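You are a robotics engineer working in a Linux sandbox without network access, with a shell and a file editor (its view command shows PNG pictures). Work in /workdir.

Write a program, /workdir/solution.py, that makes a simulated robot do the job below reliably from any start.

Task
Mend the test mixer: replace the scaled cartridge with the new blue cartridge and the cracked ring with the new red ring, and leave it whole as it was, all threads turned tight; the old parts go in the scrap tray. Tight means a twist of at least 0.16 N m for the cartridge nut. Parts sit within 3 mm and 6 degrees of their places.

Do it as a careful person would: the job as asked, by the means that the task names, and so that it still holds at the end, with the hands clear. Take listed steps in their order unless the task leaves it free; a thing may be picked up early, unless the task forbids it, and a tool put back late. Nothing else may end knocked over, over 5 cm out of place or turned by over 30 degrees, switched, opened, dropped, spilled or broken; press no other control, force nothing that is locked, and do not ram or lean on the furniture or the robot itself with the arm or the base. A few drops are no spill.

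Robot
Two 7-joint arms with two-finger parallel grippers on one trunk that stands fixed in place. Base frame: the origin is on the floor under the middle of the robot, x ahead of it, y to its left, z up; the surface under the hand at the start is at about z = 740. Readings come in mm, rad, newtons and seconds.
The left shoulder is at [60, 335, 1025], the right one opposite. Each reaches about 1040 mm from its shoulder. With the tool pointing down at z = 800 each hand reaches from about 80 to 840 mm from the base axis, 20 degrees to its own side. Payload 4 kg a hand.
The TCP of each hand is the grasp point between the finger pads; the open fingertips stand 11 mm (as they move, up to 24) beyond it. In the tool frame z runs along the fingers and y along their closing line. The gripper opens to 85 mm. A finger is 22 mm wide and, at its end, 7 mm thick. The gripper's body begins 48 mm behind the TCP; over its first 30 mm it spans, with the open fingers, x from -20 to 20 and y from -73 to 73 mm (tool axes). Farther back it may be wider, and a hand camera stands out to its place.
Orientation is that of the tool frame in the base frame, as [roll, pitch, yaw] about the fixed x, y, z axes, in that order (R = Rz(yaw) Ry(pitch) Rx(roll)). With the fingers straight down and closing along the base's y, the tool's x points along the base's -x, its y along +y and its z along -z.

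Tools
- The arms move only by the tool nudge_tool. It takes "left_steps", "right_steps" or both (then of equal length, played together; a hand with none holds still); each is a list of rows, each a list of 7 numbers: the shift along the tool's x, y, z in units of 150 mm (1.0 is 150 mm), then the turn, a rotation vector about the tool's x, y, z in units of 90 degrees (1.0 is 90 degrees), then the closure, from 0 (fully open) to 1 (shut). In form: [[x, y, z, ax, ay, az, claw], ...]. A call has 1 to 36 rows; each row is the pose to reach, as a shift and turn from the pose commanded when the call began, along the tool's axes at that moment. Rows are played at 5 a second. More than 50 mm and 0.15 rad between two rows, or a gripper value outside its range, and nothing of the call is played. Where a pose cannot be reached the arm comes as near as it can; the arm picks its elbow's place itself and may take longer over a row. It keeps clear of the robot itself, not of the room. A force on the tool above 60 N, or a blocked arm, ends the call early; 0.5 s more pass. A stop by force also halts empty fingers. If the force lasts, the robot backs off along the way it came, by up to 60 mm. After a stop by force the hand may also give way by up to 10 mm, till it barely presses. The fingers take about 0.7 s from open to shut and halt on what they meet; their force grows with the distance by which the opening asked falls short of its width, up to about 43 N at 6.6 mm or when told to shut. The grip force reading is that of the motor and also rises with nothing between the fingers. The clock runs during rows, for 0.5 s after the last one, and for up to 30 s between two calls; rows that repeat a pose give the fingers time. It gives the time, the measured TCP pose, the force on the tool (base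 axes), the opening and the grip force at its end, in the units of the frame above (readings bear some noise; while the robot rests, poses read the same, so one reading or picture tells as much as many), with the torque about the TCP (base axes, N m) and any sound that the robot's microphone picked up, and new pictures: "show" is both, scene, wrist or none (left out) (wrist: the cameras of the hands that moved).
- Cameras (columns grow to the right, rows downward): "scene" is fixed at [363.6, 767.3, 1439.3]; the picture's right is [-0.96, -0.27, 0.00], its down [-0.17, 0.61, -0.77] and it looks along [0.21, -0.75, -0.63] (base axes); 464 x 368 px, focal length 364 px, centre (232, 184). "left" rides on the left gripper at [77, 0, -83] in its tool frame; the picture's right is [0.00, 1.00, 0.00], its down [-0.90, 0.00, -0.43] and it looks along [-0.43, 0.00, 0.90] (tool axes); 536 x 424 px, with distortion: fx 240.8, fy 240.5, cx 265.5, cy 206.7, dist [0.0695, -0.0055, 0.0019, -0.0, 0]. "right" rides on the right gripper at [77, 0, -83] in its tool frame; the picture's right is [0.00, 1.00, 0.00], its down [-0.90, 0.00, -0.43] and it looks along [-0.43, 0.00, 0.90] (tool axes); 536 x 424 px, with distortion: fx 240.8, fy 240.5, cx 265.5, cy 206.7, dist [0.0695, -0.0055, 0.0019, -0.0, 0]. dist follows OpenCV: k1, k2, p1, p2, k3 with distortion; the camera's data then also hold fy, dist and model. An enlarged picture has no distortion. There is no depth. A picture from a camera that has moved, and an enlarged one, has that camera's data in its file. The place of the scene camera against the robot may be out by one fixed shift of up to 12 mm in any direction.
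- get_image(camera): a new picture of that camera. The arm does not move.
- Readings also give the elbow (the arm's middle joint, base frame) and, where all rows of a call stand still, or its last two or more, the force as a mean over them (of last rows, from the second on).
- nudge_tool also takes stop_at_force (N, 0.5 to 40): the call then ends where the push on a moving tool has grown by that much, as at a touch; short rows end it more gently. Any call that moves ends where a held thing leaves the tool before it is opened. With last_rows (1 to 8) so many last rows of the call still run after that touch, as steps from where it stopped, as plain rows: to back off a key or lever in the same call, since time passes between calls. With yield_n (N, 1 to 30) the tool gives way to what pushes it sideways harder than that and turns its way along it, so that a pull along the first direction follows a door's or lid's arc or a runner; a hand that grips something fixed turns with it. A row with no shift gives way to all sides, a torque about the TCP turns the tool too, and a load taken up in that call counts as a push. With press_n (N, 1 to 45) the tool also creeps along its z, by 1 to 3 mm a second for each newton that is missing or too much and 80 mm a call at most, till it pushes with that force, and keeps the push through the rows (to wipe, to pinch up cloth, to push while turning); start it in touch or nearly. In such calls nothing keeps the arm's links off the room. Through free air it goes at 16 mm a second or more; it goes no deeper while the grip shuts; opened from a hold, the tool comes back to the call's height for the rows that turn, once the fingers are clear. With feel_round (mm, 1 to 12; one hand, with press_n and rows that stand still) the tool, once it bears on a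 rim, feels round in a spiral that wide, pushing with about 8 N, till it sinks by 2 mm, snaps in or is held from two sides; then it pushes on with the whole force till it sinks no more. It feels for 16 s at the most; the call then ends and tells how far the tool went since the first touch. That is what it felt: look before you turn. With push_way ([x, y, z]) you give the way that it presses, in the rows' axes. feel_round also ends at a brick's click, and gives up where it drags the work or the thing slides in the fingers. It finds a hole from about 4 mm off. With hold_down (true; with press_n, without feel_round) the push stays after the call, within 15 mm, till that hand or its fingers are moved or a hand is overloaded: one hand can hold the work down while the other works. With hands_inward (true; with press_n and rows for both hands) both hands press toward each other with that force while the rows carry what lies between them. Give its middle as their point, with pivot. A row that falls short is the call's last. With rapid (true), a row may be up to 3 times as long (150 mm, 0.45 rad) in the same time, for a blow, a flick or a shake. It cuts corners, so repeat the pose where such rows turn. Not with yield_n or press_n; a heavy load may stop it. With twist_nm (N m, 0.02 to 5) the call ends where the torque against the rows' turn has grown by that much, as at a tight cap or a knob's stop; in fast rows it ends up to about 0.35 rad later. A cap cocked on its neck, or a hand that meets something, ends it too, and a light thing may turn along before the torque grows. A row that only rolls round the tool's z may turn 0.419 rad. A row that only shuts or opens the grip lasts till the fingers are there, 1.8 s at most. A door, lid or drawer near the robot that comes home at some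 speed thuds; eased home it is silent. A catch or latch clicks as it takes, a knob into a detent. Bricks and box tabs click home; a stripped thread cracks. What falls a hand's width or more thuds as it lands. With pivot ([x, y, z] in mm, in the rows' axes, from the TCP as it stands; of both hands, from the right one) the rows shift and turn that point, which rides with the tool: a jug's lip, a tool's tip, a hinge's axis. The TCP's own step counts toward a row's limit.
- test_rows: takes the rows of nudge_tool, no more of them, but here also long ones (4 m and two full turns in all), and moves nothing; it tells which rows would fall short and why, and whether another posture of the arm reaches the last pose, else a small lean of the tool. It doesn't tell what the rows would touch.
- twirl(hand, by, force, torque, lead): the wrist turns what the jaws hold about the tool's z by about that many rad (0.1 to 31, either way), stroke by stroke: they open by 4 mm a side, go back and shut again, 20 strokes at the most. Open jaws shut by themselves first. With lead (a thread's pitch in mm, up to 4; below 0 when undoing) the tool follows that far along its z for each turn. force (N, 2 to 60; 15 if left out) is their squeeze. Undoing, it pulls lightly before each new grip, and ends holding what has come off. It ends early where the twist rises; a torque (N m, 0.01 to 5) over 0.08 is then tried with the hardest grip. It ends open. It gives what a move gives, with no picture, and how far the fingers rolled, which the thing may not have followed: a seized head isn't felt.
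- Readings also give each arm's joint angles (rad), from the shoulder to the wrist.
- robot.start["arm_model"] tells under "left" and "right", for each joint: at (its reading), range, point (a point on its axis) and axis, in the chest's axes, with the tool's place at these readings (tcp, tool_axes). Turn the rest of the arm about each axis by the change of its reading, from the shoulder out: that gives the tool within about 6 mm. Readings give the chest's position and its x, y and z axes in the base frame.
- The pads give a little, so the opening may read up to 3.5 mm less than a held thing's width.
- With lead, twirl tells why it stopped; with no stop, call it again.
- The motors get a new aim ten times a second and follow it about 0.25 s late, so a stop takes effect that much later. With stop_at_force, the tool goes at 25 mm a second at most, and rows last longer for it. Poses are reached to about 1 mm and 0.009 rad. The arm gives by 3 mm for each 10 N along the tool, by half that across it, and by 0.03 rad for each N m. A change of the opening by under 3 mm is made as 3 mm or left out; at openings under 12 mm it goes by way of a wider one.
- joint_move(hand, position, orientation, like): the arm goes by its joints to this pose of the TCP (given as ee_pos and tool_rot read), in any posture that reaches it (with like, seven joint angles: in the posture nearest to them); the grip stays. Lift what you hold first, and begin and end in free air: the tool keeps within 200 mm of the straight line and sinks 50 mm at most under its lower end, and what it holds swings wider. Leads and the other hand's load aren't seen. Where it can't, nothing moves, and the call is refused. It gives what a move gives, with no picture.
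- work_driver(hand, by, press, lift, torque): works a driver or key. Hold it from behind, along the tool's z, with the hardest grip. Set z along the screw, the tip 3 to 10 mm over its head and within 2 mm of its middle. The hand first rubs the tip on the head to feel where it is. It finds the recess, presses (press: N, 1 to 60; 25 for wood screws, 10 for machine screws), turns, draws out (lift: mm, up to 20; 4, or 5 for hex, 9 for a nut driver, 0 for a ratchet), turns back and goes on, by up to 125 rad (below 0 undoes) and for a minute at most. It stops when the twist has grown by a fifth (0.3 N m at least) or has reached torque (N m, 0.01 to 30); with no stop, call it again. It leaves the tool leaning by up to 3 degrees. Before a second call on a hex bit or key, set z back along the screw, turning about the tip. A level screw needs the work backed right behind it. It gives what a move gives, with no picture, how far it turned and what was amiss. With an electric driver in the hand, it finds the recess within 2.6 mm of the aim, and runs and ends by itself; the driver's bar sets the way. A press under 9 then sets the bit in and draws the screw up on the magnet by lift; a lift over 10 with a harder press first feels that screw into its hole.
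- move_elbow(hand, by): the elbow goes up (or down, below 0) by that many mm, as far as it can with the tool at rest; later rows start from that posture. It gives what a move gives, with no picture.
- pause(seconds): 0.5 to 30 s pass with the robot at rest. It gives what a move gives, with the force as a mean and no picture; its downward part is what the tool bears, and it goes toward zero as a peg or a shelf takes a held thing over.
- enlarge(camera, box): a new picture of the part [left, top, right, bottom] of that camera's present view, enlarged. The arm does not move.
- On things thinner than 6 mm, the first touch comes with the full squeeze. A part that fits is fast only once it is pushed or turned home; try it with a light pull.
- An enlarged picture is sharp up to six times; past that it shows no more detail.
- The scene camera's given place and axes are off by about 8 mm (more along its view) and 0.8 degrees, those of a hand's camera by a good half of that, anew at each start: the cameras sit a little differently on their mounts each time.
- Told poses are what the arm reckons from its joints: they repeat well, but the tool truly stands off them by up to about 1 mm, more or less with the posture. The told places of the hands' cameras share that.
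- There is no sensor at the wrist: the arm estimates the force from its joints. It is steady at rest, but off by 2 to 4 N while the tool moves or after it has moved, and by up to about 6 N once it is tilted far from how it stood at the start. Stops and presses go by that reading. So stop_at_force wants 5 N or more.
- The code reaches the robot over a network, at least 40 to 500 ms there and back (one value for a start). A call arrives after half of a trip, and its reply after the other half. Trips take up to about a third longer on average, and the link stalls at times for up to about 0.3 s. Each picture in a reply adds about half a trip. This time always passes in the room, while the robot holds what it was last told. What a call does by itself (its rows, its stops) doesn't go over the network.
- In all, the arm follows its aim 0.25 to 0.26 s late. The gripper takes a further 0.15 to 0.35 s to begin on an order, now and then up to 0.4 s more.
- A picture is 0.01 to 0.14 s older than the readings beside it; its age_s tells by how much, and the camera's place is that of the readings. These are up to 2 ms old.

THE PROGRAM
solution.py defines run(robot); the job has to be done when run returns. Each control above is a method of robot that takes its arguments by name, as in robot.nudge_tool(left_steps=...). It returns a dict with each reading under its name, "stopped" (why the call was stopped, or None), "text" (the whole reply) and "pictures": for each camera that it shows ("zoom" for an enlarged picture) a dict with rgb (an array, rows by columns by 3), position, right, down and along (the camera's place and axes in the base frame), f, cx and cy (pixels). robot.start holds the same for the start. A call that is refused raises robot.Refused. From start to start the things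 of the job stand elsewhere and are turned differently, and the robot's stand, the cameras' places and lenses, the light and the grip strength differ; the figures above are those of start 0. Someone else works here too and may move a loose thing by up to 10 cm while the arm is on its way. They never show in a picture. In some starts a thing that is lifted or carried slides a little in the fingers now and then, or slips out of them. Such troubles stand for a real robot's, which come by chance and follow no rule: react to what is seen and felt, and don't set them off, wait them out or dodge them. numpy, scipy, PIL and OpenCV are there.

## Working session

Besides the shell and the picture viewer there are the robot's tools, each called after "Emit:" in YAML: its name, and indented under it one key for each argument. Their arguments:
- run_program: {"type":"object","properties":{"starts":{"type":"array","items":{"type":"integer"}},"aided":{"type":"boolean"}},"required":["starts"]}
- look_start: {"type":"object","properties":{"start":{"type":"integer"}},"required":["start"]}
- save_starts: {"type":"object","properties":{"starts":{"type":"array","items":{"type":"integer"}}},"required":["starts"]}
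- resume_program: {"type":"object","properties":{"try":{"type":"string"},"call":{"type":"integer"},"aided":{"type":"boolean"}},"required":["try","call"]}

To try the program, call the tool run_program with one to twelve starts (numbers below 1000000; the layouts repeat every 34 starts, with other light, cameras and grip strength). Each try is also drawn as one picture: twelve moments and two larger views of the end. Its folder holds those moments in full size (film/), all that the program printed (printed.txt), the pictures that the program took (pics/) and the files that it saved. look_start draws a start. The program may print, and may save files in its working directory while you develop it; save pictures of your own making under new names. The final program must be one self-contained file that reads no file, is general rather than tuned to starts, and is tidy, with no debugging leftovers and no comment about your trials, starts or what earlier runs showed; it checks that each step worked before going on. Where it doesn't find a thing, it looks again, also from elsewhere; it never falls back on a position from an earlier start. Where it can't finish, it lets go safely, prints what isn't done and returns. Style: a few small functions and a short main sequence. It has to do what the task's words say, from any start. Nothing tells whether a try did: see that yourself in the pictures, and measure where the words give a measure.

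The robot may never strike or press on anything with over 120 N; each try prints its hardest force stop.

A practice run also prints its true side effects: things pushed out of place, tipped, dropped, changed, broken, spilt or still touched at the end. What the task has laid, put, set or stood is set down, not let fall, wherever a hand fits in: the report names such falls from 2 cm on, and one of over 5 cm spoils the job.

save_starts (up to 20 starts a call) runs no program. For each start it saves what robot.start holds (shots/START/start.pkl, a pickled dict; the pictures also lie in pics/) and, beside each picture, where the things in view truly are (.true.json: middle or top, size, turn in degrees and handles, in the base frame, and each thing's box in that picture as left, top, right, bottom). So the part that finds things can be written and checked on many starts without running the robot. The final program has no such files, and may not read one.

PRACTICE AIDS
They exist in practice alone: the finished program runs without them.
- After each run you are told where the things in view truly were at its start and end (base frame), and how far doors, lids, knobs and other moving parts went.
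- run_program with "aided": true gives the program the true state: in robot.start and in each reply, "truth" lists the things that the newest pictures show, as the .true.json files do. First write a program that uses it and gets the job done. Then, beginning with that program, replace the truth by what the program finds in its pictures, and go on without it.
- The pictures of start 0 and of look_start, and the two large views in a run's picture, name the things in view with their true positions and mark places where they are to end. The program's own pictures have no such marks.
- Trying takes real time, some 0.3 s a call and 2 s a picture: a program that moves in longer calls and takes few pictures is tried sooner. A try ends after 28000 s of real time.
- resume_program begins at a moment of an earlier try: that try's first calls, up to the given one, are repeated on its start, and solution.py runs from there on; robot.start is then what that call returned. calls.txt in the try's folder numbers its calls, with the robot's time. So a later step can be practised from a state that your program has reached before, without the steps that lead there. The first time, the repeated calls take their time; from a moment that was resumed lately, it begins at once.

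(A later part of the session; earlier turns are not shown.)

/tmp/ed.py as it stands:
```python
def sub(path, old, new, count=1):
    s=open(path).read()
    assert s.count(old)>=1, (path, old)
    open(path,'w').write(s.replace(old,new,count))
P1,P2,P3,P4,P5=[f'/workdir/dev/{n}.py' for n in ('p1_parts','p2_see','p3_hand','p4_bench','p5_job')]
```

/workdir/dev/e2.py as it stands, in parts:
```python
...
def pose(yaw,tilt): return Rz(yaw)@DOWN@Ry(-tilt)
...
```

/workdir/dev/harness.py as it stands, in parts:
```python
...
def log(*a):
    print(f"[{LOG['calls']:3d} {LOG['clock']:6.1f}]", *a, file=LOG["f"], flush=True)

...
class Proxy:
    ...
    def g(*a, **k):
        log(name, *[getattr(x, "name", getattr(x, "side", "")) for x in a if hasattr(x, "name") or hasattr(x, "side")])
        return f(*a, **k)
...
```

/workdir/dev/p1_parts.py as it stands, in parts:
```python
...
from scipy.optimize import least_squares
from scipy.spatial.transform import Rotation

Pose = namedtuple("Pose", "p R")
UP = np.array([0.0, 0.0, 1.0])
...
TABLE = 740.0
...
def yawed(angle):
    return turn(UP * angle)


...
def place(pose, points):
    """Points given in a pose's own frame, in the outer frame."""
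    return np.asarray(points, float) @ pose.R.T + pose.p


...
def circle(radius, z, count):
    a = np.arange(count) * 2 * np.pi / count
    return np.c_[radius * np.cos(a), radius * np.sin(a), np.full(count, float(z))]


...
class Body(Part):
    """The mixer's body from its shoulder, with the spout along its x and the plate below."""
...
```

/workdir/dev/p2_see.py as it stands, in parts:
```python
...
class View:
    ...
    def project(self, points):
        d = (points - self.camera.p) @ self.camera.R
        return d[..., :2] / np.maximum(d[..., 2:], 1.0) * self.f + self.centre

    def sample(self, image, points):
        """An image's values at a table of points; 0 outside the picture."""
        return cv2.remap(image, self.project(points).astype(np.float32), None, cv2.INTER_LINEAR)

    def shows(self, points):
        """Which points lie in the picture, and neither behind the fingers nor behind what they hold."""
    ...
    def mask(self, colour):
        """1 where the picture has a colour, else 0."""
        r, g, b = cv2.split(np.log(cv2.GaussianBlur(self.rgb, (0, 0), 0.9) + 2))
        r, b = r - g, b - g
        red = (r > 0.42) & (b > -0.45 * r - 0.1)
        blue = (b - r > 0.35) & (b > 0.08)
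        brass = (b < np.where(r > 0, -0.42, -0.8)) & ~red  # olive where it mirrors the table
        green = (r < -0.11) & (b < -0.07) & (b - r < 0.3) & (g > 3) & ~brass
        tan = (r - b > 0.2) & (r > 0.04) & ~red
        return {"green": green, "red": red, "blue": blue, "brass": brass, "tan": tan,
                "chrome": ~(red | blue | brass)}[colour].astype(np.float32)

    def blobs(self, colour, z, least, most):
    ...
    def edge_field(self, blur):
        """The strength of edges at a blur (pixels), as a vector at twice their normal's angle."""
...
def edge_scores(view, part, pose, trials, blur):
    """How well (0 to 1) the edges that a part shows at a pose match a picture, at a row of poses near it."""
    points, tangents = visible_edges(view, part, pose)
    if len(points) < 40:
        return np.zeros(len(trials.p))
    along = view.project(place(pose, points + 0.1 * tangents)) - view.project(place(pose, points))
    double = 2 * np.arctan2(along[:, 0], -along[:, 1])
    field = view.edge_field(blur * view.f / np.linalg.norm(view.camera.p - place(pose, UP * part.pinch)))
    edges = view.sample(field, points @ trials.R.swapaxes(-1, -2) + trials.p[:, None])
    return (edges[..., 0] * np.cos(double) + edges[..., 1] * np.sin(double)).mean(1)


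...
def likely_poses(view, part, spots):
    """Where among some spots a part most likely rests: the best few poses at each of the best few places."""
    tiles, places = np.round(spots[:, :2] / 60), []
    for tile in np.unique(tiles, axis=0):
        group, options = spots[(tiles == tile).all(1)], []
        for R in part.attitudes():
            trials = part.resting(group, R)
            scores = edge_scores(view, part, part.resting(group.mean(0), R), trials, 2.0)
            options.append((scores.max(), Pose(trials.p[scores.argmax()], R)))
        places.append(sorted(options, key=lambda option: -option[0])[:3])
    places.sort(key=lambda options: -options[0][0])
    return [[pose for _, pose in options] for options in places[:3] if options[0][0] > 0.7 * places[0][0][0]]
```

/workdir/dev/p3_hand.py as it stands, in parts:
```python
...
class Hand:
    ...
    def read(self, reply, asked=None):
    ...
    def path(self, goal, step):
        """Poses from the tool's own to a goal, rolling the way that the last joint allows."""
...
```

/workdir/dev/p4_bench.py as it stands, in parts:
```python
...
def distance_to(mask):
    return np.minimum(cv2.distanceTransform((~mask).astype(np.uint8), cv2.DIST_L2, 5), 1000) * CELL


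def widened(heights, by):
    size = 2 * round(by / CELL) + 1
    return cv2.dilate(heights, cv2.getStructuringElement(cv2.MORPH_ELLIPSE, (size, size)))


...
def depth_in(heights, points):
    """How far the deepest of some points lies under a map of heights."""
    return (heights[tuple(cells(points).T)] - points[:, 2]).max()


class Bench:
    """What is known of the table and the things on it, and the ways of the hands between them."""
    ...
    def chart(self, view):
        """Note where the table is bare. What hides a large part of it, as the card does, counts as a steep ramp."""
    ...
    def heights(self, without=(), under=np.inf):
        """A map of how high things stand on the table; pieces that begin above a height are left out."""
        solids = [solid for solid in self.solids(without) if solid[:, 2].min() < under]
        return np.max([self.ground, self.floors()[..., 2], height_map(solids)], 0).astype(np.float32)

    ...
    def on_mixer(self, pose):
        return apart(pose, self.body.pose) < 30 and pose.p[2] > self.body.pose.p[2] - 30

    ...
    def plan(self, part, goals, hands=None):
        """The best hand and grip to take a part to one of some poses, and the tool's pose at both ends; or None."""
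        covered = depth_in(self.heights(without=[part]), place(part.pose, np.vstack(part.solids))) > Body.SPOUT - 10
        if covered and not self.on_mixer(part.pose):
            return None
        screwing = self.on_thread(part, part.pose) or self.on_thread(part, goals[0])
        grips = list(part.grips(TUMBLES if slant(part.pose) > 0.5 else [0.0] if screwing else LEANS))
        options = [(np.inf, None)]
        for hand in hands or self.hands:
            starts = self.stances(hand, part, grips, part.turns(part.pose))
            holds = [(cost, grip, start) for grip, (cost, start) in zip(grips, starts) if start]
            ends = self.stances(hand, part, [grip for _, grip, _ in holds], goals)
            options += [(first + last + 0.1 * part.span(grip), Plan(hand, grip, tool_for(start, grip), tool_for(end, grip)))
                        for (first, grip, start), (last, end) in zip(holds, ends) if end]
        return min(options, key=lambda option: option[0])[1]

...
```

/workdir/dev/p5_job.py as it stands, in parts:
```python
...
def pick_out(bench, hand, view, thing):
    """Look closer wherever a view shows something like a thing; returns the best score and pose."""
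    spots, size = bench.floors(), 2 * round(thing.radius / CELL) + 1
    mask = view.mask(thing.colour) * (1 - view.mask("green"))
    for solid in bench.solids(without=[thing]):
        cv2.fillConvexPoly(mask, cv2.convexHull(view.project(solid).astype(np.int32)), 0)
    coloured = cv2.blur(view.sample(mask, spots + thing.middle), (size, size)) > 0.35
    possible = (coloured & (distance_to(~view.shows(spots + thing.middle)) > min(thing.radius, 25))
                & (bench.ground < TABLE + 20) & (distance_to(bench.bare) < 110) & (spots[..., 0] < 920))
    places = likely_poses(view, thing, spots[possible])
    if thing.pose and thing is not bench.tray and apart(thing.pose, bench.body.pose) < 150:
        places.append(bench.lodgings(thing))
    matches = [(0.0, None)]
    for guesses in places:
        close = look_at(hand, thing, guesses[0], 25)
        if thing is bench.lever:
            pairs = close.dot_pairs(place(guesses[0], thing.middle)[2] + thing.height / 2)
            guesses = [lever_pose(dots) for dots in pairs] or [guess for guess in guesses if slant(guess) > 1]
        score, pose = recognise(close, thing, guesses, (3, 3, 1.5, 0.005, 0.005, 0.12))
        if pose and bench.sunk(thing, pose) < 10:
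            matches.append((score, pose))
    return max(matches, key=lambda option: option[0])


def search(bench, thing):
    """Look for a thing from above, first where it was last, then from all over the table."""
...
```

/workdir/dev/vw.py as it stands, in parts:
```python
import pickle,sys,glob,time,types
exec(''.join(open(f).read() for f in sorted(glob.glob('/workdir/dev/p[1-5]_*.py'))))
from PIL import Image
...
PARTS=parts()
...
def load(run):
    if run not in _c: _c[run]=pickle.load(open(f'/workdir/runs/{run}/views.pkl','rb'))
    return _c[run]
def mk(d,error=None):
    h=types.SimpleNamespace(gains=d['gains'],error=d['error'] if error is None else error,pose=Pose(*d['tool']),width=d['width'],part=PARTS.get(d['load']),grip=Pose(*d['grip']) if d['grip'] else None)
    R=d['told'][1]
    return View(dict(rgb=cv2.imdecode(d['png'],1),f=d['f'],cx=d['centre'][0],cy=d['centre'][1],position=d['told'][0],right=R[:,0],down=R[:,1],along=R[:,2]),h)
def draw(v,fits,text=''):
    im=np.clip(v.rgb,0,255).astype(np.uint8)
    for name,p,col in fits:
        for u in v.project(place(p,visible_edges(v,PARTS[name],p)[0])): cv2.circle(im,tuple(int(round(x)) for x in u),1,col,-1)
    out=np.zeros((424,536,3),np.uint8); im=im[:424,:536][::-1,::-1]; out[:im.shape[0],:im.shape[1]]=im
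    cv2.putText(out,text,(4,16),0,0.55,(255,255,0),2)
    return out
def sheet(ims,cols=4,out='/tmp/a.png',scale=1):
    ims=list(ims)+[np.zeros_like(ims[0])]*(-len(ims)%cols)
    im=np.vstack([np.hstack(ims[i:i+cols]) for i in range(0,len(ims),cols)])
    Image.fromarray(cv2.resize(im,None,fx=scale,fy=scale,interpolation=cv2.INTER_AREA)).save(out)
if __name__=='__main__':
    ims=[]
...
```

View /tmp/a.png

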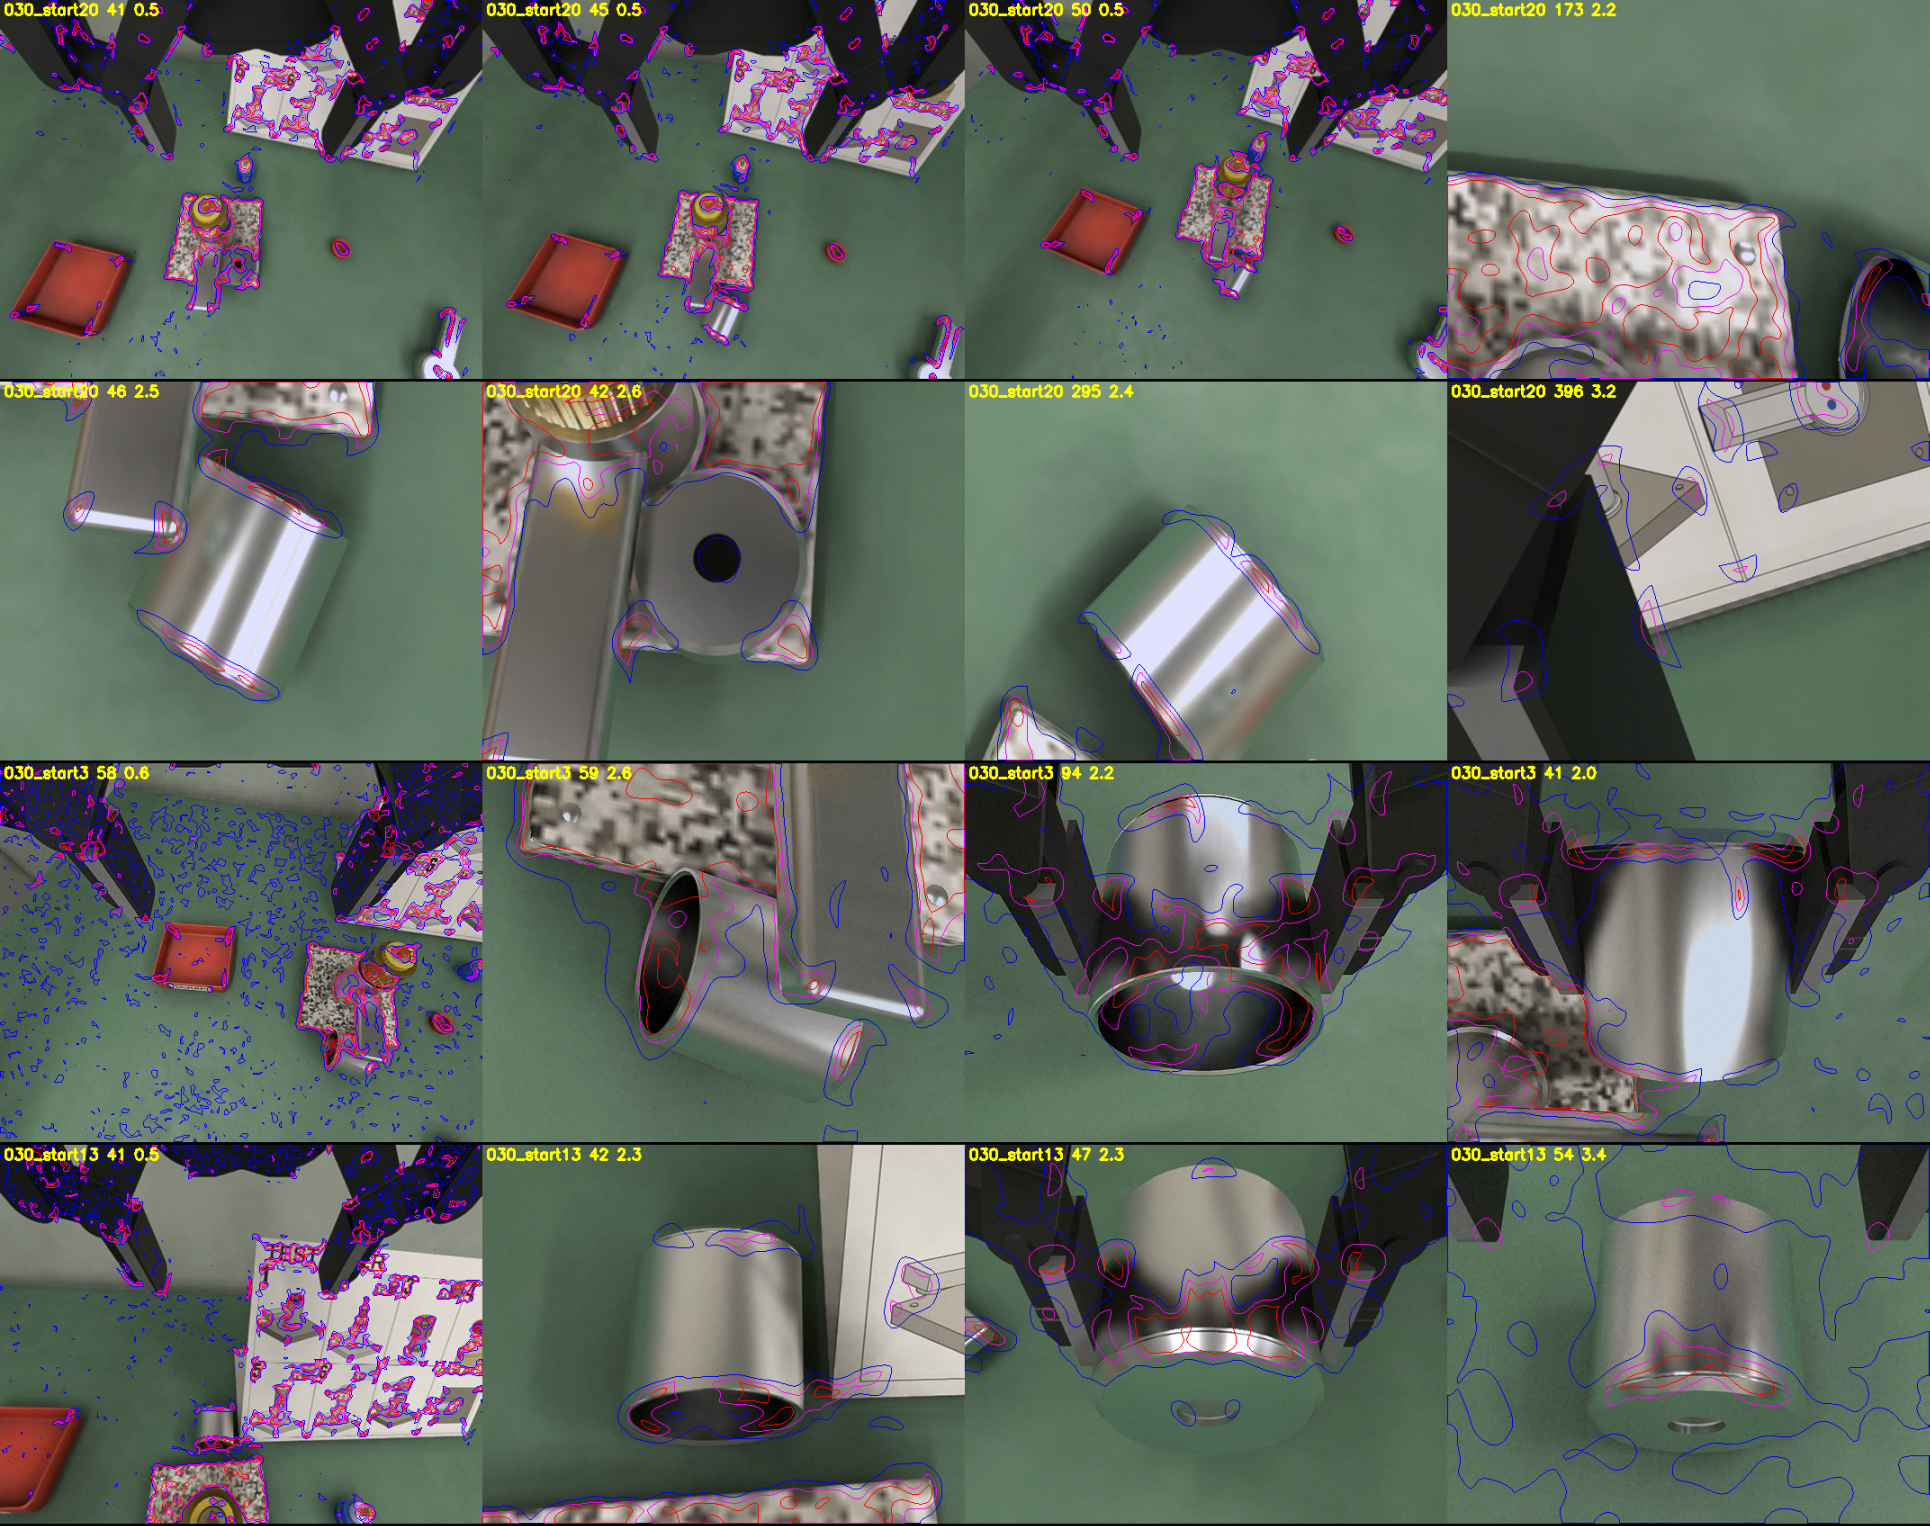

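```bash
cd /workdir && cat > /tmp/w/sp2.py <<'EOF'
import sys,os,glob,collections
sys.argv=['x']
exec(open('/workdir/dev/vw.py').read().split("if __name__")[0])
def speckle(v):
    scale=v.f*-v.camera.R[2,2]/(v.camera.p[2]-TABLE)
    e=v.edge_field(0.4*scale)
    e=cv2.GaussianBlur(np.dstack([e,np.linalg.norm(e,axis=2)]),(0,0),5*scale)
    return e[...,2]-np.linalg.norm(e[...,:2],axis=2)
rows=[r for r in pickle.load(open('/tmp/w/rows.pkl','rb')) if r['name'] in('shroud','lever')]
G=collections.defaultdict(list)
for r in rows:
    v=mk(r['d']); part=PARTS[r['name']]; pose=Pose(*r['f']['pose'])
    if v.camera.R[2,2]>-0.1: print('level',r['run'],r['n'],v.camera.R[2,2]); continue
    s=speckle(v); patch=place(pose,part.patch); sh=v.shows(patch)
    if not sh.any(): continue
    x=v.sample(s,patch[None])[0][sh]; c=v.sample(np.maximum(v.mask('chrome'),v.glare),patch[None])[0][sh]
    onplate=abs(pose.p[1])<120 and 520<pose.p[0]<760
    G[(r['name'],'lying' if 0.5<r['tilt']<2.5 else 'up','held' if r['kind']=='held' else '', 'TRUE' if r['err']<10 else 'false plate' if onplate else 'false')].append([c.mean()]+[(c*(x<t)).mean() for t in(0.3,0.35,0.4)])
for k,v in sorted(G.items()):
    v=np.array(v); q=[0,2,10,50] if k[-1]=='TRUE' else [25,50,75,90]
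    print('%-35s %4d '%(' '.join(k),len(v)),*[np.percentile(v[:,i],q) for i in range(4)])
EOF
time python3 /tmp/w/sp2.py
```

```text
level 027_start3 71 0.1836681923514912
level 029_start112 35 -0.004360316666922332
lever lying held TRUE                  5  [1. 1. 1. 1.] [0.58 0.59 0.62 0.75] [0.71 0.71 0.72 0.79] [0.83 0.83 0.83 0.88]
lever up  TRUE                       318  [1. 1. 1. 1.] [0.54 0.81 0.96 1.  ] [0.71 0.9  1.   1.  ] [0.83 1.   1.   1.  ]
lever up  false                        4  [1. 1. 1. 1.] [1. 1. 1. 1.] [1. 1. 1. 1.] [1. 1. 1. 1.]
lever up  false plate                  1  [1. 1. 1. 1.] [1. 1. 1. 1.] [1. 1. 1. 1.] [1. 1. 1. 1.]
lever up held TRUE                    88  [1. 1. 1. 1.] [0.71 0.84 1.   1.  ] [0.83 0.95 1.   1.  ] [0.92 0.99 1.   1.  ]
shroud lying  TRUE                    32  [1. 1. 1. 1.] [0.42 0.42 0.46 1.  ] [0.5  0.5  0.55 1.  ] [0.58 0.61 0.63 1.  ]
shroud lying  false                  118  [1. 1. 1. 1.] [1. 1. 1. 1.] [1. 1. 1. 1.] [1. 1. 1. 1.]
shroud lying  false plate            116  [1. 1. 1. 1.] [0.   0.04 0.29 0.5 ] [0.   0.21 0.42 0.6 ] [0.12 0.38 0.58 0.81]
shroud lying held TRUE                 7  [1. 1. 1. 1.] [0.71 0.71 0.73 0.79] [0.75 0.76 0.78 0.83] [0.75 0.77 0.82 0.88]
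shroud up  TRUE                      275  [0.88 0.88 0.88 1.  ] [0.54 0.77 0.88 1.  ] [0.67 0.88 0.88 1.  ] [0.88 0.88 0.88 1.  ]
shroud up  false                       1  [0.44 0.44 0.44 0.44] [0. 0. 0. 0.] [0. 0. 0. 0.] [0.12 0.12 0.12 0.12]
shroud up  false plate                 2  [0.41 0.44 0.47 0.49] [0.16 0.27 0.39 0.45] [0.16 0.27 0.39 0.45] [0.19 0.29 0.4  0.46]
shroud up held TRUE                   98  [0.99 1.   1.   1.  ] [0.62 0.67 0.92 1.  ] [0.79 0.83 0.96 1.  ] [0.83 0.94 1.   1.  ]
real	1m15.199s
user	1m14.485s
sys	0m0.716s
```

```bash
cd /workdir && cp -r dev/p[1-5]_*.py /tmp/w/ && mkdir -p dev/old/v30 && cp dev/p[1-5]_*.py dev/old/v30/ && ls shots | head -3; tail -1 runs/030_start20/log.txt; python3 - <<'EOF'
import pickle
d=pickle.load(open('/workdir/runs/030_start20/views.pkl','rb'))[44]
for k,t in d['truth'].items(): print(k,{a:b for a,b in t.items() if a in('centre','yaw','tilt','foot_top_z','size')})
print(d['f'],d['centre'])
EOF
grep -c "pick_out.*shroud" runs/02[1-9]*/log.txt runs/030*/log.txt | grep -v ":0"; grep -c "pick_out.*lever" runs/02[1-9]*/log.txt runs/030*/log.txt | grep -v ":0"
```

```text
0
1
10
[778 1563.7] END errors [  2.62   2.13 -10.63   0.13  -0.05  -0.32] [  5.89  -1.07 -12.12   0.02  -0.03  -0.15] body [629.9   -0.64 851.58] real 3069 s pics 451
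blue cartridge {'centre': [768.0, -37.0, 774.0], 'size': [35.0, 35.0, 67.0], 'yaw': -50.0, 'tilt': 0, 'foot_top_z': [740.0, 807.0]}
red ring {'centre': [632.0, -223.0, 745.0], 'size': [34.0, 34.0, 10.0], 'yaw': -31.0, 'tilt': 0, 'foot_top_z': [740.0, 750.0]}
tap shroud {'centre': [507.0, -34.0, 767.0], 'size': [56.0, 56.0, 52.0], 'yaw': 69.0, 'tilt': 90, 'foot_top_z': [728.0, 806.0]}
mixer lever {'centre': [490.0, -356.0, 752.0], 'size': [52.0, 121.0, 24.0], 'yaw': 60.0, 'tilt': 0, 'foot_top_z': [740.0, 764.0]}
scrap tray {'centre': [531.0, 217.0, 757.0], 'size': [130.0, 120.0, 35.0], 'yaw': -98.0, 'tilt': 0, 'foot_top_z': [740.0, 775.0]}
leaflet {'centre': [944.0, -208.0, 873.0], 'size': [420.0, 193.0, 265.0], 'yaw': -100.0, 'tilt': 0, 'foot_top_z': [740.0, 1005.0]}
scaled cartridge {'centre': [630.0, 0.0, 886.0], 'size': [35.0, 35.0, 67.0], 'yaw': -90.0, 'tilt': 0, 'foot_top_z': [852.0, 919.0]}
cartridge nut {'centre': [630.0, 0.0, 872.0], 'size': [49.0, 49.0, 36.0], 'yaw': -90.0, 'tilt': 0, 'foot_top_z': [854.0, 890.0]}
cracked ring {'centre': [630.0, 0.0, 895.0], 'size': [34.0, 34.0, 10.0], 'yaw': -90.0, 'tilt': 0, 'foot_top_z': [890.0, 900.0]}
250.1 [265.7 206.5]
runs/027_start0/log.txt:2
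runs/027_start1/log.txt:1
runs/027_start10/log.txt:1
runs/027_start19/log.txt:2
runs/027_start2/log.txt:2
runs/027_start5/log.txt:1
runs/027_start9/log.txt:2
runs/029_start112/log.txt:1
runs/030_start0/log.txt:11
runs/030_start13/log.txt:2
runs/030_start17/log.txt:2
runs/030_start20/log.txt:87
runs/030_start3/log.txt:10
runs/030_start9/log.txt:14
runs/021_start12/log.txt:1
runs/021_start31/log.txt:1
runs/021_start8/log.txt:3
runs/022_start43/log.txt:1
runs/027_start13/log.txt:1
runs/027_start14/log.txt:1
runs/027_start19/log.txt:1
runs/027_start3/log.txt:1
runs/027_start5/log.txt:2
runs/027_start7/log.txt:4
runs/027_start9/log.txt:1
runs/029_start112/log.txt:3
runs/030_start0/log.txt:2
runs/030_start11/log.txt:41
runs/030_start13/log.txt:1
runs/030_start17/log.txt:2
runs/030_start20/log.txt:2
runs/030_start3/log.txt:2
runs/030_start9/log.txt:2
```

```bash
cd /workdir && cat > /tmp/w/e1.py <<'EOF'
exec(open('/tmp/ed.py').read())
sub(P1,"from scipy.spatial.transform import Rotation\n","from scipy.spatial.distance import cdist\nfrom scipy.spatial.transform import Rotation\n")
sub(P2,'''        return {"green": green, "red": red, "blue": blue, "brass": brass, "tan": tan,
                "chrome": ~(red | blue | brass)}[colour].astype(np.float32)
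''','''        if colour == "chrome":
            return (~(red | blue | brass | self.speckled())).astype(np.float32)
        return {"green": green, "red": red, "blue": blue, "brass": brass, "tan": tan}[colour].astype(np.float32)

    def speckled(self):
        """Where edges run all ways, as on the mixer's plate."""
        scale = 0.85 * self.f / (self.camera.p[2] - TABLE)
        field = self.edge_field(0.4 * scale)
        mean = cv2.GaussianBlur(np.dstack([field, np.linalg.norm(field, axis=2)]), (0, 0), 5 * scale)
        return mean[..., 2] - np.linalg.norm(mean[..., :2], axis=2) > 0.35
''')
sub(P2,'''    along = view.project(place(pose, points + 0.1 * tangents)) - view.project(place(pose, points))
    double = 2 * np.arctan2(along[:, 0], -along[:, 1])
    field = view.edge_field(blur * view.f / np.linalg.norm(view.camera.p - place(pose, UP * part.pinch)))
    edges = view.sample(field, points @ trials.R.swapaxes(-1, -2) + trials.p[:, None])
    return (edges[..., 0] * np.cos(double) + edges[..., 1] * np.sin(double)).mean(1)
''','''    scale = view.f / np.linalg.norm(view.camera.p - place(pose, UP * part.pinch))
    pixels = view.project(place(pose, points))
    along = view.project(place(pose, points + 0.1 * tangents)) - pixels
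    double = 2 * np.arctan2(along[:, 0], -along[:, 1])
    weights = 1 / np.maximum(1 - cdist(pixels, pixels) / (2.5 * scale), 0).sum(1)  # edges that coincide count once
    edges = view.sample(view.edge_field(blur * scale), points @ trials.R.swapaxes(-1, -2) + trials.p[:, None])
    return (edges[..., 0] * np.cos(double) + edges[..., 1] * np.sin(double)) @ weights / weights.sum()
''')
sub(P4,'''        covered = depth_in(self.heights(without=[part]), place(part.pose, np.vstack(part.solids))) > Body.SPOUT - 10
        if covered and not self.on_mixer(part.pose):
''','''        roofs = -widened(-self.heights(without=[part]), 5)
        if depth_in(roofs, place(part.pose, np.vstack(part.solids))) > Body.SPOUT - 10 and not self.on_mixer(part.pose):
''')
EOF
python3 /tmp/w/e1.py
cat > /tmp/w/replay.py <<'EOF'
# candidate recall in whole views: python3 replay.py old|new
import sys,os,glob,collections,re,types,pickle,time
ver=sys.argv[1]; sys.argv=['x']
src=open('/workdir/dev/vw.py').read().split("if __name__")[0]
if ver=='old': src=src.replace("/workdir/dev/p[1-5]_*.py","/workdir/dev/old/v30/p[1-5]_*.py")
exec(src)
NAMES = {"lever": "mixer lever", "shroud": "tap shroud"}
start=pickle.load(open('/workdir/shots/0/start.pkl','rb'))
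res=[]
class Stop(Exception): pass
_lp=likely_poses
def likely_poses(view,thing,spots):
    global GOT
    GOT=(_lp(view,thing,spots),spots); raise Stop
for run in sorted(os.listdir('/workdir/runs')):
    if run[:3] not in ('021','022','025','026','027','029','030') or not os.path.exists(f'/workdir/runs/{run}/views.pkl'): continue
    L=open(f'/workdir/runs/{run}/log.txt').read().split('\n')
    vs=pickle.load(open(f'/workdir/runs/{run}/views.pkl','rb'))
    whole=[d for d in vs if d['f']<275 and abs(d['tool'][0][2]-1060)<25]
    m=re.search(r'body \[(.*?)\]',L[-2])
    if not m or len(whole)<5: continue
    b=Bench(types.SimpleNamespace(start=start))
    t0=vs[3]['truth']['mixer lever']
    b.body.pose=Pose(np.array(m.group(1).split(),float),yawed(np.radians(t0['yaw']-90)))
    for d in whole[:4]: b.chart(mk(d))
    cnt=collections.Counter()
    for d in whole[4:]:
        nxt=vs[d['n']] if d['n']<len(vs) else None
        if not nxt or not nxt['fits']: continue
        name=nxt['fits'][0]['name']
        if name in('scrap tray','cracked ring','red ring') : continue
        cnt[name]+=1
        if cnt[name]>12: continue
        T=d['truth']; t=T.get(NAMES.get(name,name))
        if not t: continue
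        for th in b.things[1:]:
            tt=T.get(NAMES.get(th.name,th.name)); th.pose=None; th.lost=False
            if tt and tt['tilt']<5 and th.name!=name:
                c=np.array(tt['centre'],float); a=np.radians(tt['yaw']-90*(th is b.lever))
                th.pose=Pose(np.r_[c[:2]-(34.5*np.array([np.cos(a),np.sin(a)]) if th is b.lever else 0),tt['foot_top_z'][0]],yawed(a))
        thing=[x for x in b.things if x.name==name][0]
        v=mk(d); c=np.array(t['centre'],float)
        if c[2]>830 or not v.shows(c[None])[0] or (name=='scaled cartridge' and t['tilt']<5): continue
        try: pick_out(b,None,v,thing)
        except Stop: pass
        mid=lambda p: place(p,[34.5,0,12] if name=='lever' else UP*thing.height/2)
        rank=[k for k,g in enumerate(GOT[0]) if np.linalg.norm((mid(g[0])-c)[:2])<(45 if name=='lever' else 10)]
        res.append((run,d['n'],name,t['tilt'],rank[0] if rank else -1,len(GOT[0]),len(GOT[1])))
pickle.dump(res,open(f'/tmp/w/rec_{ver}.pkl','wb'))
G=collections.defaultdict(collections.Counter)
for r in res: G[r[2],30<r[3]<150][r[4]]+=1
for k,v in sorted(G.items()): print(ver,k,sorted(v.items()))
EOF
(python3 /tmp/w/replay.py old > /tmp/w/o1.txt 2>&1 &) ; python3 /tmp/w/replay.py new; sleep 5; cat /tmp/w/o1.txt
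```

```text
new ('blue cartridge', False) [(-1, 4), (0, 18)]
new ('blue cartridge', True) [(-1, 3), (0, 14), (1, 1)]
new ('cartridge nut', False) [(-1, 1), (0, 13)]
new ('cartridge nut', True) [(0, 5)]
new ('lever', False) [(0, 29), (1, 1)]
new ('lever', True) [(0, 3)]
new ('scaled cartridge', True) [(-1, 1), (0, 20), (2, 2)]
new ('shroud', False) [(-1, 4), (0, 16), (1, 1), (2, 1)]
new ('shroud', True) [(-1, 2), (0, 5), (1, 1), (2, 3)]
```

```bash
sleep 20; cat /tmp/w/o1.txt; python3 - <<'EOF'
import pickle
o=pickle.load(open('/tmp/w/rec_old.pkl','rb')); n=pickle.load(open('/tmp/w/rec_new.pkl','rb'))
for a,b in zip(o,n):
    if a[4]!=0 or b[4]!=0: print(a[:4],'old',a[4:],'new',b[4:])
EOF
```

```text
Traceback (most recent call last):
  File "<stdin>", line 2, in <module>
FileNotFoundError: [Errno 2] No such file or directory: '/tmp/w/rec_old.pkl'
```

```bash
sleep 5; cat /tmp/w/o1.txt; ps aux | grep replay | head -3; cd /workdir; time python3 /tmp/w/replay.py old; python3 - <<'EOF'
import pickle
o=pickle.load(open('/tmp/w/rec_old.pkl','rb')); n=pickle.load(open('/tmp/w/rec_new.pkl','rb'))
for a,b in zip(o,n):
    if a[4]!=0 or b[4]!=0: print(a[:4],'old',a[4:],'new',b[4:])
EOF
```

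```text
agent     9195  0.0  0.0   4320  2588 ?        S    15:07   0:00 grep replay
old ('blue cartridge', False) [(0, 20), (1, 2)]
old ('blue cartridge', True) [(-1, 5), (0, 13)]
old ('cartridge nut', False) [(-1, 1), (0, 13)]
old ('cartridge nut', True) [(0, 5)]
old ('lever', False) [(-1, 1), (0, 28), (1, 1)]
old ('lever', True) [(0, 3)]
old ('scaled cartridge', True) [(-1, 7), (0, 15), (1, 1)]
old ('shroud', False) [(-1, 6), (0, 14), (1, 2)]
old ('shroud', True) [(-1, 4), (0, 5), (1, 2)]
('021_start8', 60, 'lever', 0) old (1, 2, 6853) new (0, 2, 4136)
('022_start35', 39, 'scaled cartridge', 90) old (-1, 1, 349) new (0, 1, 349)
('022_start35', 51, 'scaled cartridge', 90) old (-1, 1, 341) new (-1, 1, 341)
('022_start35', 53, 'scaled cartridge', 90) old (-1, 1, 341) new (0, 1, 341)
('022_start35', 60, 'scaled cartridge', 90) old (-1, 2, 164) new (0, 2, 164)
('025_start35', 37, 'blue cartridge', 90) old (-1, 1, 256) new (0, 1, 256)
('025_start35', 41, 'blue cartridge', 90) old (-1, 1, 181) new (-1, 1, 181)
('027_start0', 49, 'scaled cartridge', 69) old (-1, 2, 464) new (2, 3, 464)
('027_start0', 55, 'scaled cartridge', 69) old (1, 3, 448) new (2, 3, 448)
('027_start0', 76, 'scaled cartridge', 90) old (-1, 2, 209) new (0, 2, 209)
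('027_start0', 109, 'cartridge nut', 180) old (-1, 2, 71) new (-1, 2, 71)
('027_start1', 30, 'shroud', 180) old (1, 3, 11734) new (-1, 3, 8680)
('027_start19', 25, 'lever', 0) old (0, 2, 12349) new (1, 2, 9151)
('027_start6', 49, 'scaled cartridge', 90) old (-1, 1, 236) new (0, 1, 236)
('030_start0', 45, 'shroud', 0) old (-1, 3, 3795) new (2, 3, 1230)
('030_start0', 50, 'shroud', 0) old (-1, 3, 4778) new (-1, 3, 1871)
('030_start0', 55, 'shroud', 0) old (1, 2, 2322) new (1, 3, 1212)
('030_start0', 67, 'shroud', 0) old (0, 3, 4535) new (-1, 3, 2825)
('030_start0', 110, 'blue cartridge', 10) old (1, 2, 108) new (-1, 2, 108)
('030_start0', 132, 'blue cartridge', 10) old (0, 2, 108) new (-1, 2, 108)
('030_start0', 175, 'blue cartridge', 10) old (0, 2, 110) new (-1, 2, 110)
('030_start0', 201, 'blue cartridge', 10) old (1, 2, 144) new (-1, 2, 144)
('030_start0', 215, 'blue cartridge', 90) old (-1, 3, 141) new (-1, 3, 141)
('030_start0', 220, 'blue cartridge', 90) old (-1, 2, 140) new (1, 3, 140)
('030_start0', 230, 'blue cartridge', 90) old (-1, 1, 21) new (-1, 0, 21)
('030_start17', 35, 'lever', 0) old (-1, 1, 5032) new (0, 1, 2046)
('030_start17', 44, 'shroud', 0) old (-1, 3, 3934) new (0, 3, 1942)
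('030_start20', 65, 'shroud', 90) old (1, 3, 4332) new (2, 3, 3595)
('030_start20', 88, 'shroud', 90) old (0, 3, 4281) new (2, 3, 3560)
('030_start3', 43, 'shroud', 90) old (-1, 3, 5257) new (-1, 3, 2372)
('030_start3', 48, 'shroud', 90) old (-1, 3, 5747) new (2, 3, 2398)
('030_start3', 58, 'shroud', 90) old (-1, 3, 3274) new (-1, 3, 956)
('030_start3', 78, 'shroud', 90) old (1, 3, 3452) new (1, 3, 1890)
('030_start3', 83, 'shroud', 90) old (-1, 3, 5410) new (0, 3, 2714)
('030_start9', 39, 'shroud', 0) old (-1, 3, 5035) new (-1, 2, 2452)
('030_start9', 44, 'shroud', 0) old (-1, 3, 3899) new (0, 3, 1228)
('030_start9', 92, 'shroud', 0) old (-1, 3, 4050) new (0, 3, 1395)
real	5m46.393s
user	5m46.147s
sys	0m4.362s
```

```bash
cd /workdir && python3 - <<'EOF'
s=open('/tmp/w/replay.py').read()
s=s.replace("for run in sorted(os.listdir('/workdir/runs')):","WANT=eval(os.environ['WANT']); ims=[]\nfor run in WANT:")
s=s.replace("        nxt=vs[d['n']]","        if d['n'] not in WANT[run]: continue\n        nxt=vs[d['n']]")
s=s.replace("        res.append(","""        for u in v.project(GOT[1]+thing.middle)[::3].astype(int):
            if 0<=u[0]<v.rgb.shape[1] and 0<=u[1]<v.rgb.shape[0]: v.rgb[u[1],u[0]]=(0,255,255)
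        sc=['%.2f'%edge_scores(mk(d),thing,g[0],Pose(g[0].p[None],g[0].R),2.0)[0] for g in GOT[0]]
        cv2.circle(v.rgb,tuple(v.project(c).astype(int).tolist()),26,(255,255,0),1)
        ims.append(draw(v,[(name,g[0],col) for g,col in zip(GOT[0],[(255,0,0),(255,0,255),(0,0,255),(0,0,0),(0,0,0)])],f"{run} {d['n']} "+' '.join(sc)))
        res.append(""")
s=s[:s.index("pickle.dump(res")]+"sheet(ims,min(4,len(ims)))"
open('/tmp/w/replay2.py','w').write(s)
EOF
WANT="{'027_start1':[30],'030_start0':[50,67],'030_start9':[39],'030_start3':[43,58],'030_start20':[65],'025_start35':[41]}" python3 /tmp/w/replay2.py new
```

```text
(no output)
```

View /tmp/a.png

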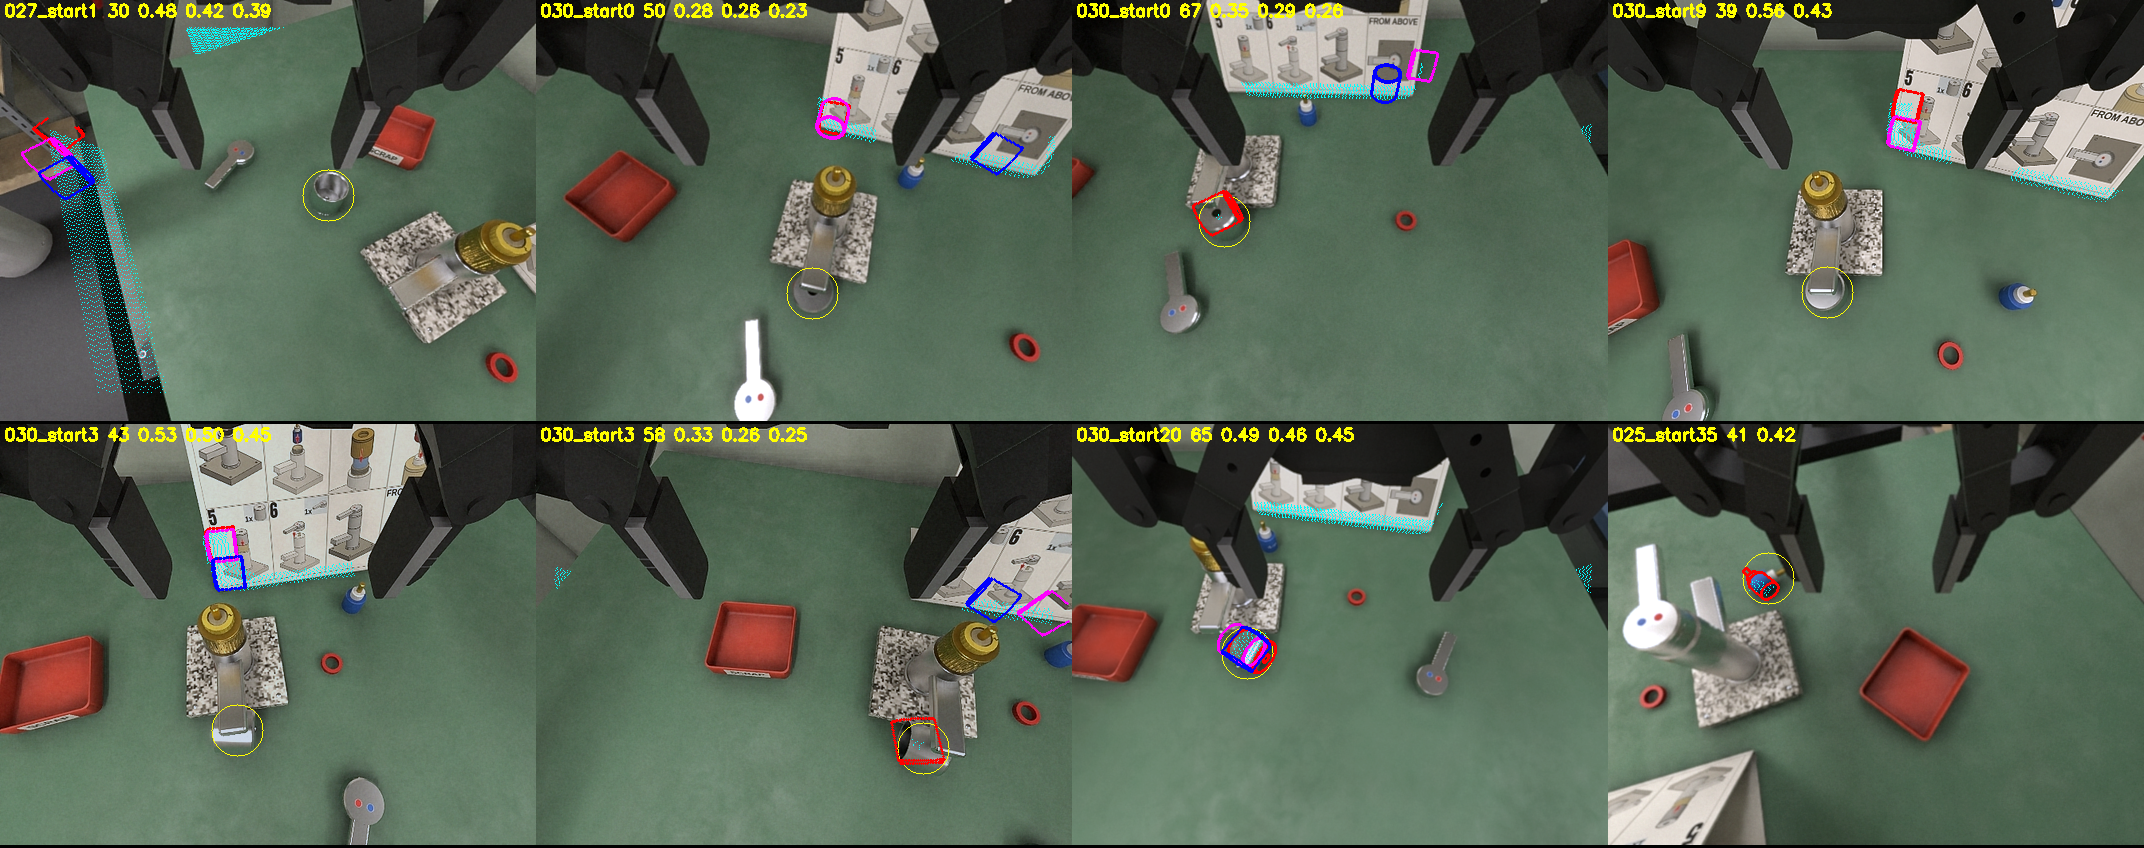

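```bash
cd /workdir && cat > /tmp/w/e2.py <<'EOF'
exec(open('/tmp/ed.py').read())
sub(P5,'''    coloured = cv2.blur(view.sample(mask, spots + thing.middle), (size, size)) > 0.35
    possible = (coloured & (distance_to(~view.shows(spots + thing.middle)) > min(thing.radius, 25))
                & (bench.ground < TABLE + 20) & (distance_to(bench.bare) < 110) & (spots[..., 0] < 920))
    places = likely_poses(view, thing, spots[possible])
''','''    coloured = cv2.blur(view.sample(mask, spots + thing.middle), (size, size)) > (0.2 if thing.colour == "chrome" else 0.35)
    shown = distance_to(~view.shows(spots + thing.middle)) > min(thing.radius, 25)
    on_table = (np.abs(spots[..., :2] - [575, 0]) < [345, 640]).all(-1) & (distance_to(bench.bare) < 110)
    places = likely_poses(view, thing, spots[coloured & shown & on_table & (distance_to(bench.ground > TABLE) > 15)])
''')
sub(P5,'''            matches.append((score, pose))
''','''            matches.append((score * min(close.shows(place(pose, np.vstack(thing.solids))).mean() + 0.2, 1), pose))
''')
sub(P2,"places[:3] if options[0][0] > 0.7 * places[0][0][0]]","places[:4] if options[0][0] > 0.6 * places[0][0][0]]")
EOF
python3 /tmp/w/e2.py; time python3 /tmp/w/replay.py new;  python3 - <<'EOF'
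import pickle
o=pickle.load(open('/tmp/w/rec_old.pkl','rb')); n=pickle.load(open('/tmp/w/rec_new.pkl','rb'))
for a,b in zip(o,n):
    if b[4]!=0: print(a[:4],'old',a[4:],'new',b[4:])
import numpy as np
print(np.mean([a[5] for a in o]),np.mean([a[5] for a in n]))
EOF
```

```text
new ('blue cartridge', False) [(-1, 4), (0, 18)]
new ('blue cartridge', True) [(-1, 3), (0, 14), (1, 1)]
new ('cartridge nut', False) [(-1, 1), (0, 13)]
new ('cartridge nut', True) [(0, 5)]
new ('lever', False) [(0, 29), (1, 1)]
new ('lever', True) [(0, 3)]
new ('scaled cartridge', True) [(-1, 1), (0, 20), (2, 2)]
new ('shroud', False) [(-1, 1), (0, 20), (1, 1)]
new ('shroud', True) [(-1, 3), (0, 5), (1, 1), (2, 1), (3, 1)]
('022_start35', 51, 'scaled cartridge', 90) old (-1, 1, 341) new (-1, 1, 338)
('025_start35', 41, 'blue cartridge', 90) old (-1, 1, 181) new (-1, 2, 181)
('027_start0', 49, 'scaled cartridge', 69) old (-1, 2, 464) new (2, 3, 388)
('027_start0', 55, 'scaled cartridge', 69) old (1, 3, 448) new (2, 4, 448)
('027_start0', 109, 'cartridge nut', 180) old (-1, 2, 71) new (-1, 2, 71)
('027_start19', 25, 'lever', 0) old (0, 2, 12349) new (1, 2, 4428)
('030_start0', 110, 'blue cartridge', 10) old (1, 2, 108) new (-1, 2, 108)
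('030_start0', 132, 'blue cartridge', 10) old (0, 2, 108) new (-1, 2, 108)
('030_start0', 175, 'blue cartridge', 10) old (0, 2, 110) new (-1, 2, 110)
('030_start0', 201, 'blue cartridge', 10) old (1, 2, 144) new (-1, 2, 63)
('030_start0', 215, 'blue cartridge', 90) old (-1, 3, 141) new (-1, 4, 141)
('030_start0', 220, 'blue cartridge', 90) old (-1, 2, 140) new (1, 4, 140)
('030_start0', 230, 'blue cartridge', 90) old (-1, 1, 21) new (-1, 0, 0)
('030_start17', 44, 'shroud', 0) old (-1, 3, 3934) new (-1, 4, 1822)
('030_start20', 65, 'shroud', 90) old (1, 3, 4332) new (2, 4, 2913)
('030_start20', 88, 'shroud', 90) old (0, 3, 4281) new (3, 4, 2964)
('030_start3', 43, 'shroud', 90) old (-1, 3, 5257) new (-1, 4, 1961)
('030_start3', 48, 'shroud', 90) old (-1, 3, 5747) new (-1, 4, 2734)
('030_start3', 58, 'shroud', 90) old (-1, 3, 3274) new (-1, 4, 1125)
('030_start3', 78, 'shroud', 90) old (1, 3, 3452) new (1, 4, 2600)
('030_start9', 39, 'shroud', 0) old (-1, 3, 5035) new (1, 4, 1975)
1.7702702702702702 1.9932432432432432
real	3m4.342s
user	3m2.424s
sys	0m1.698s
```

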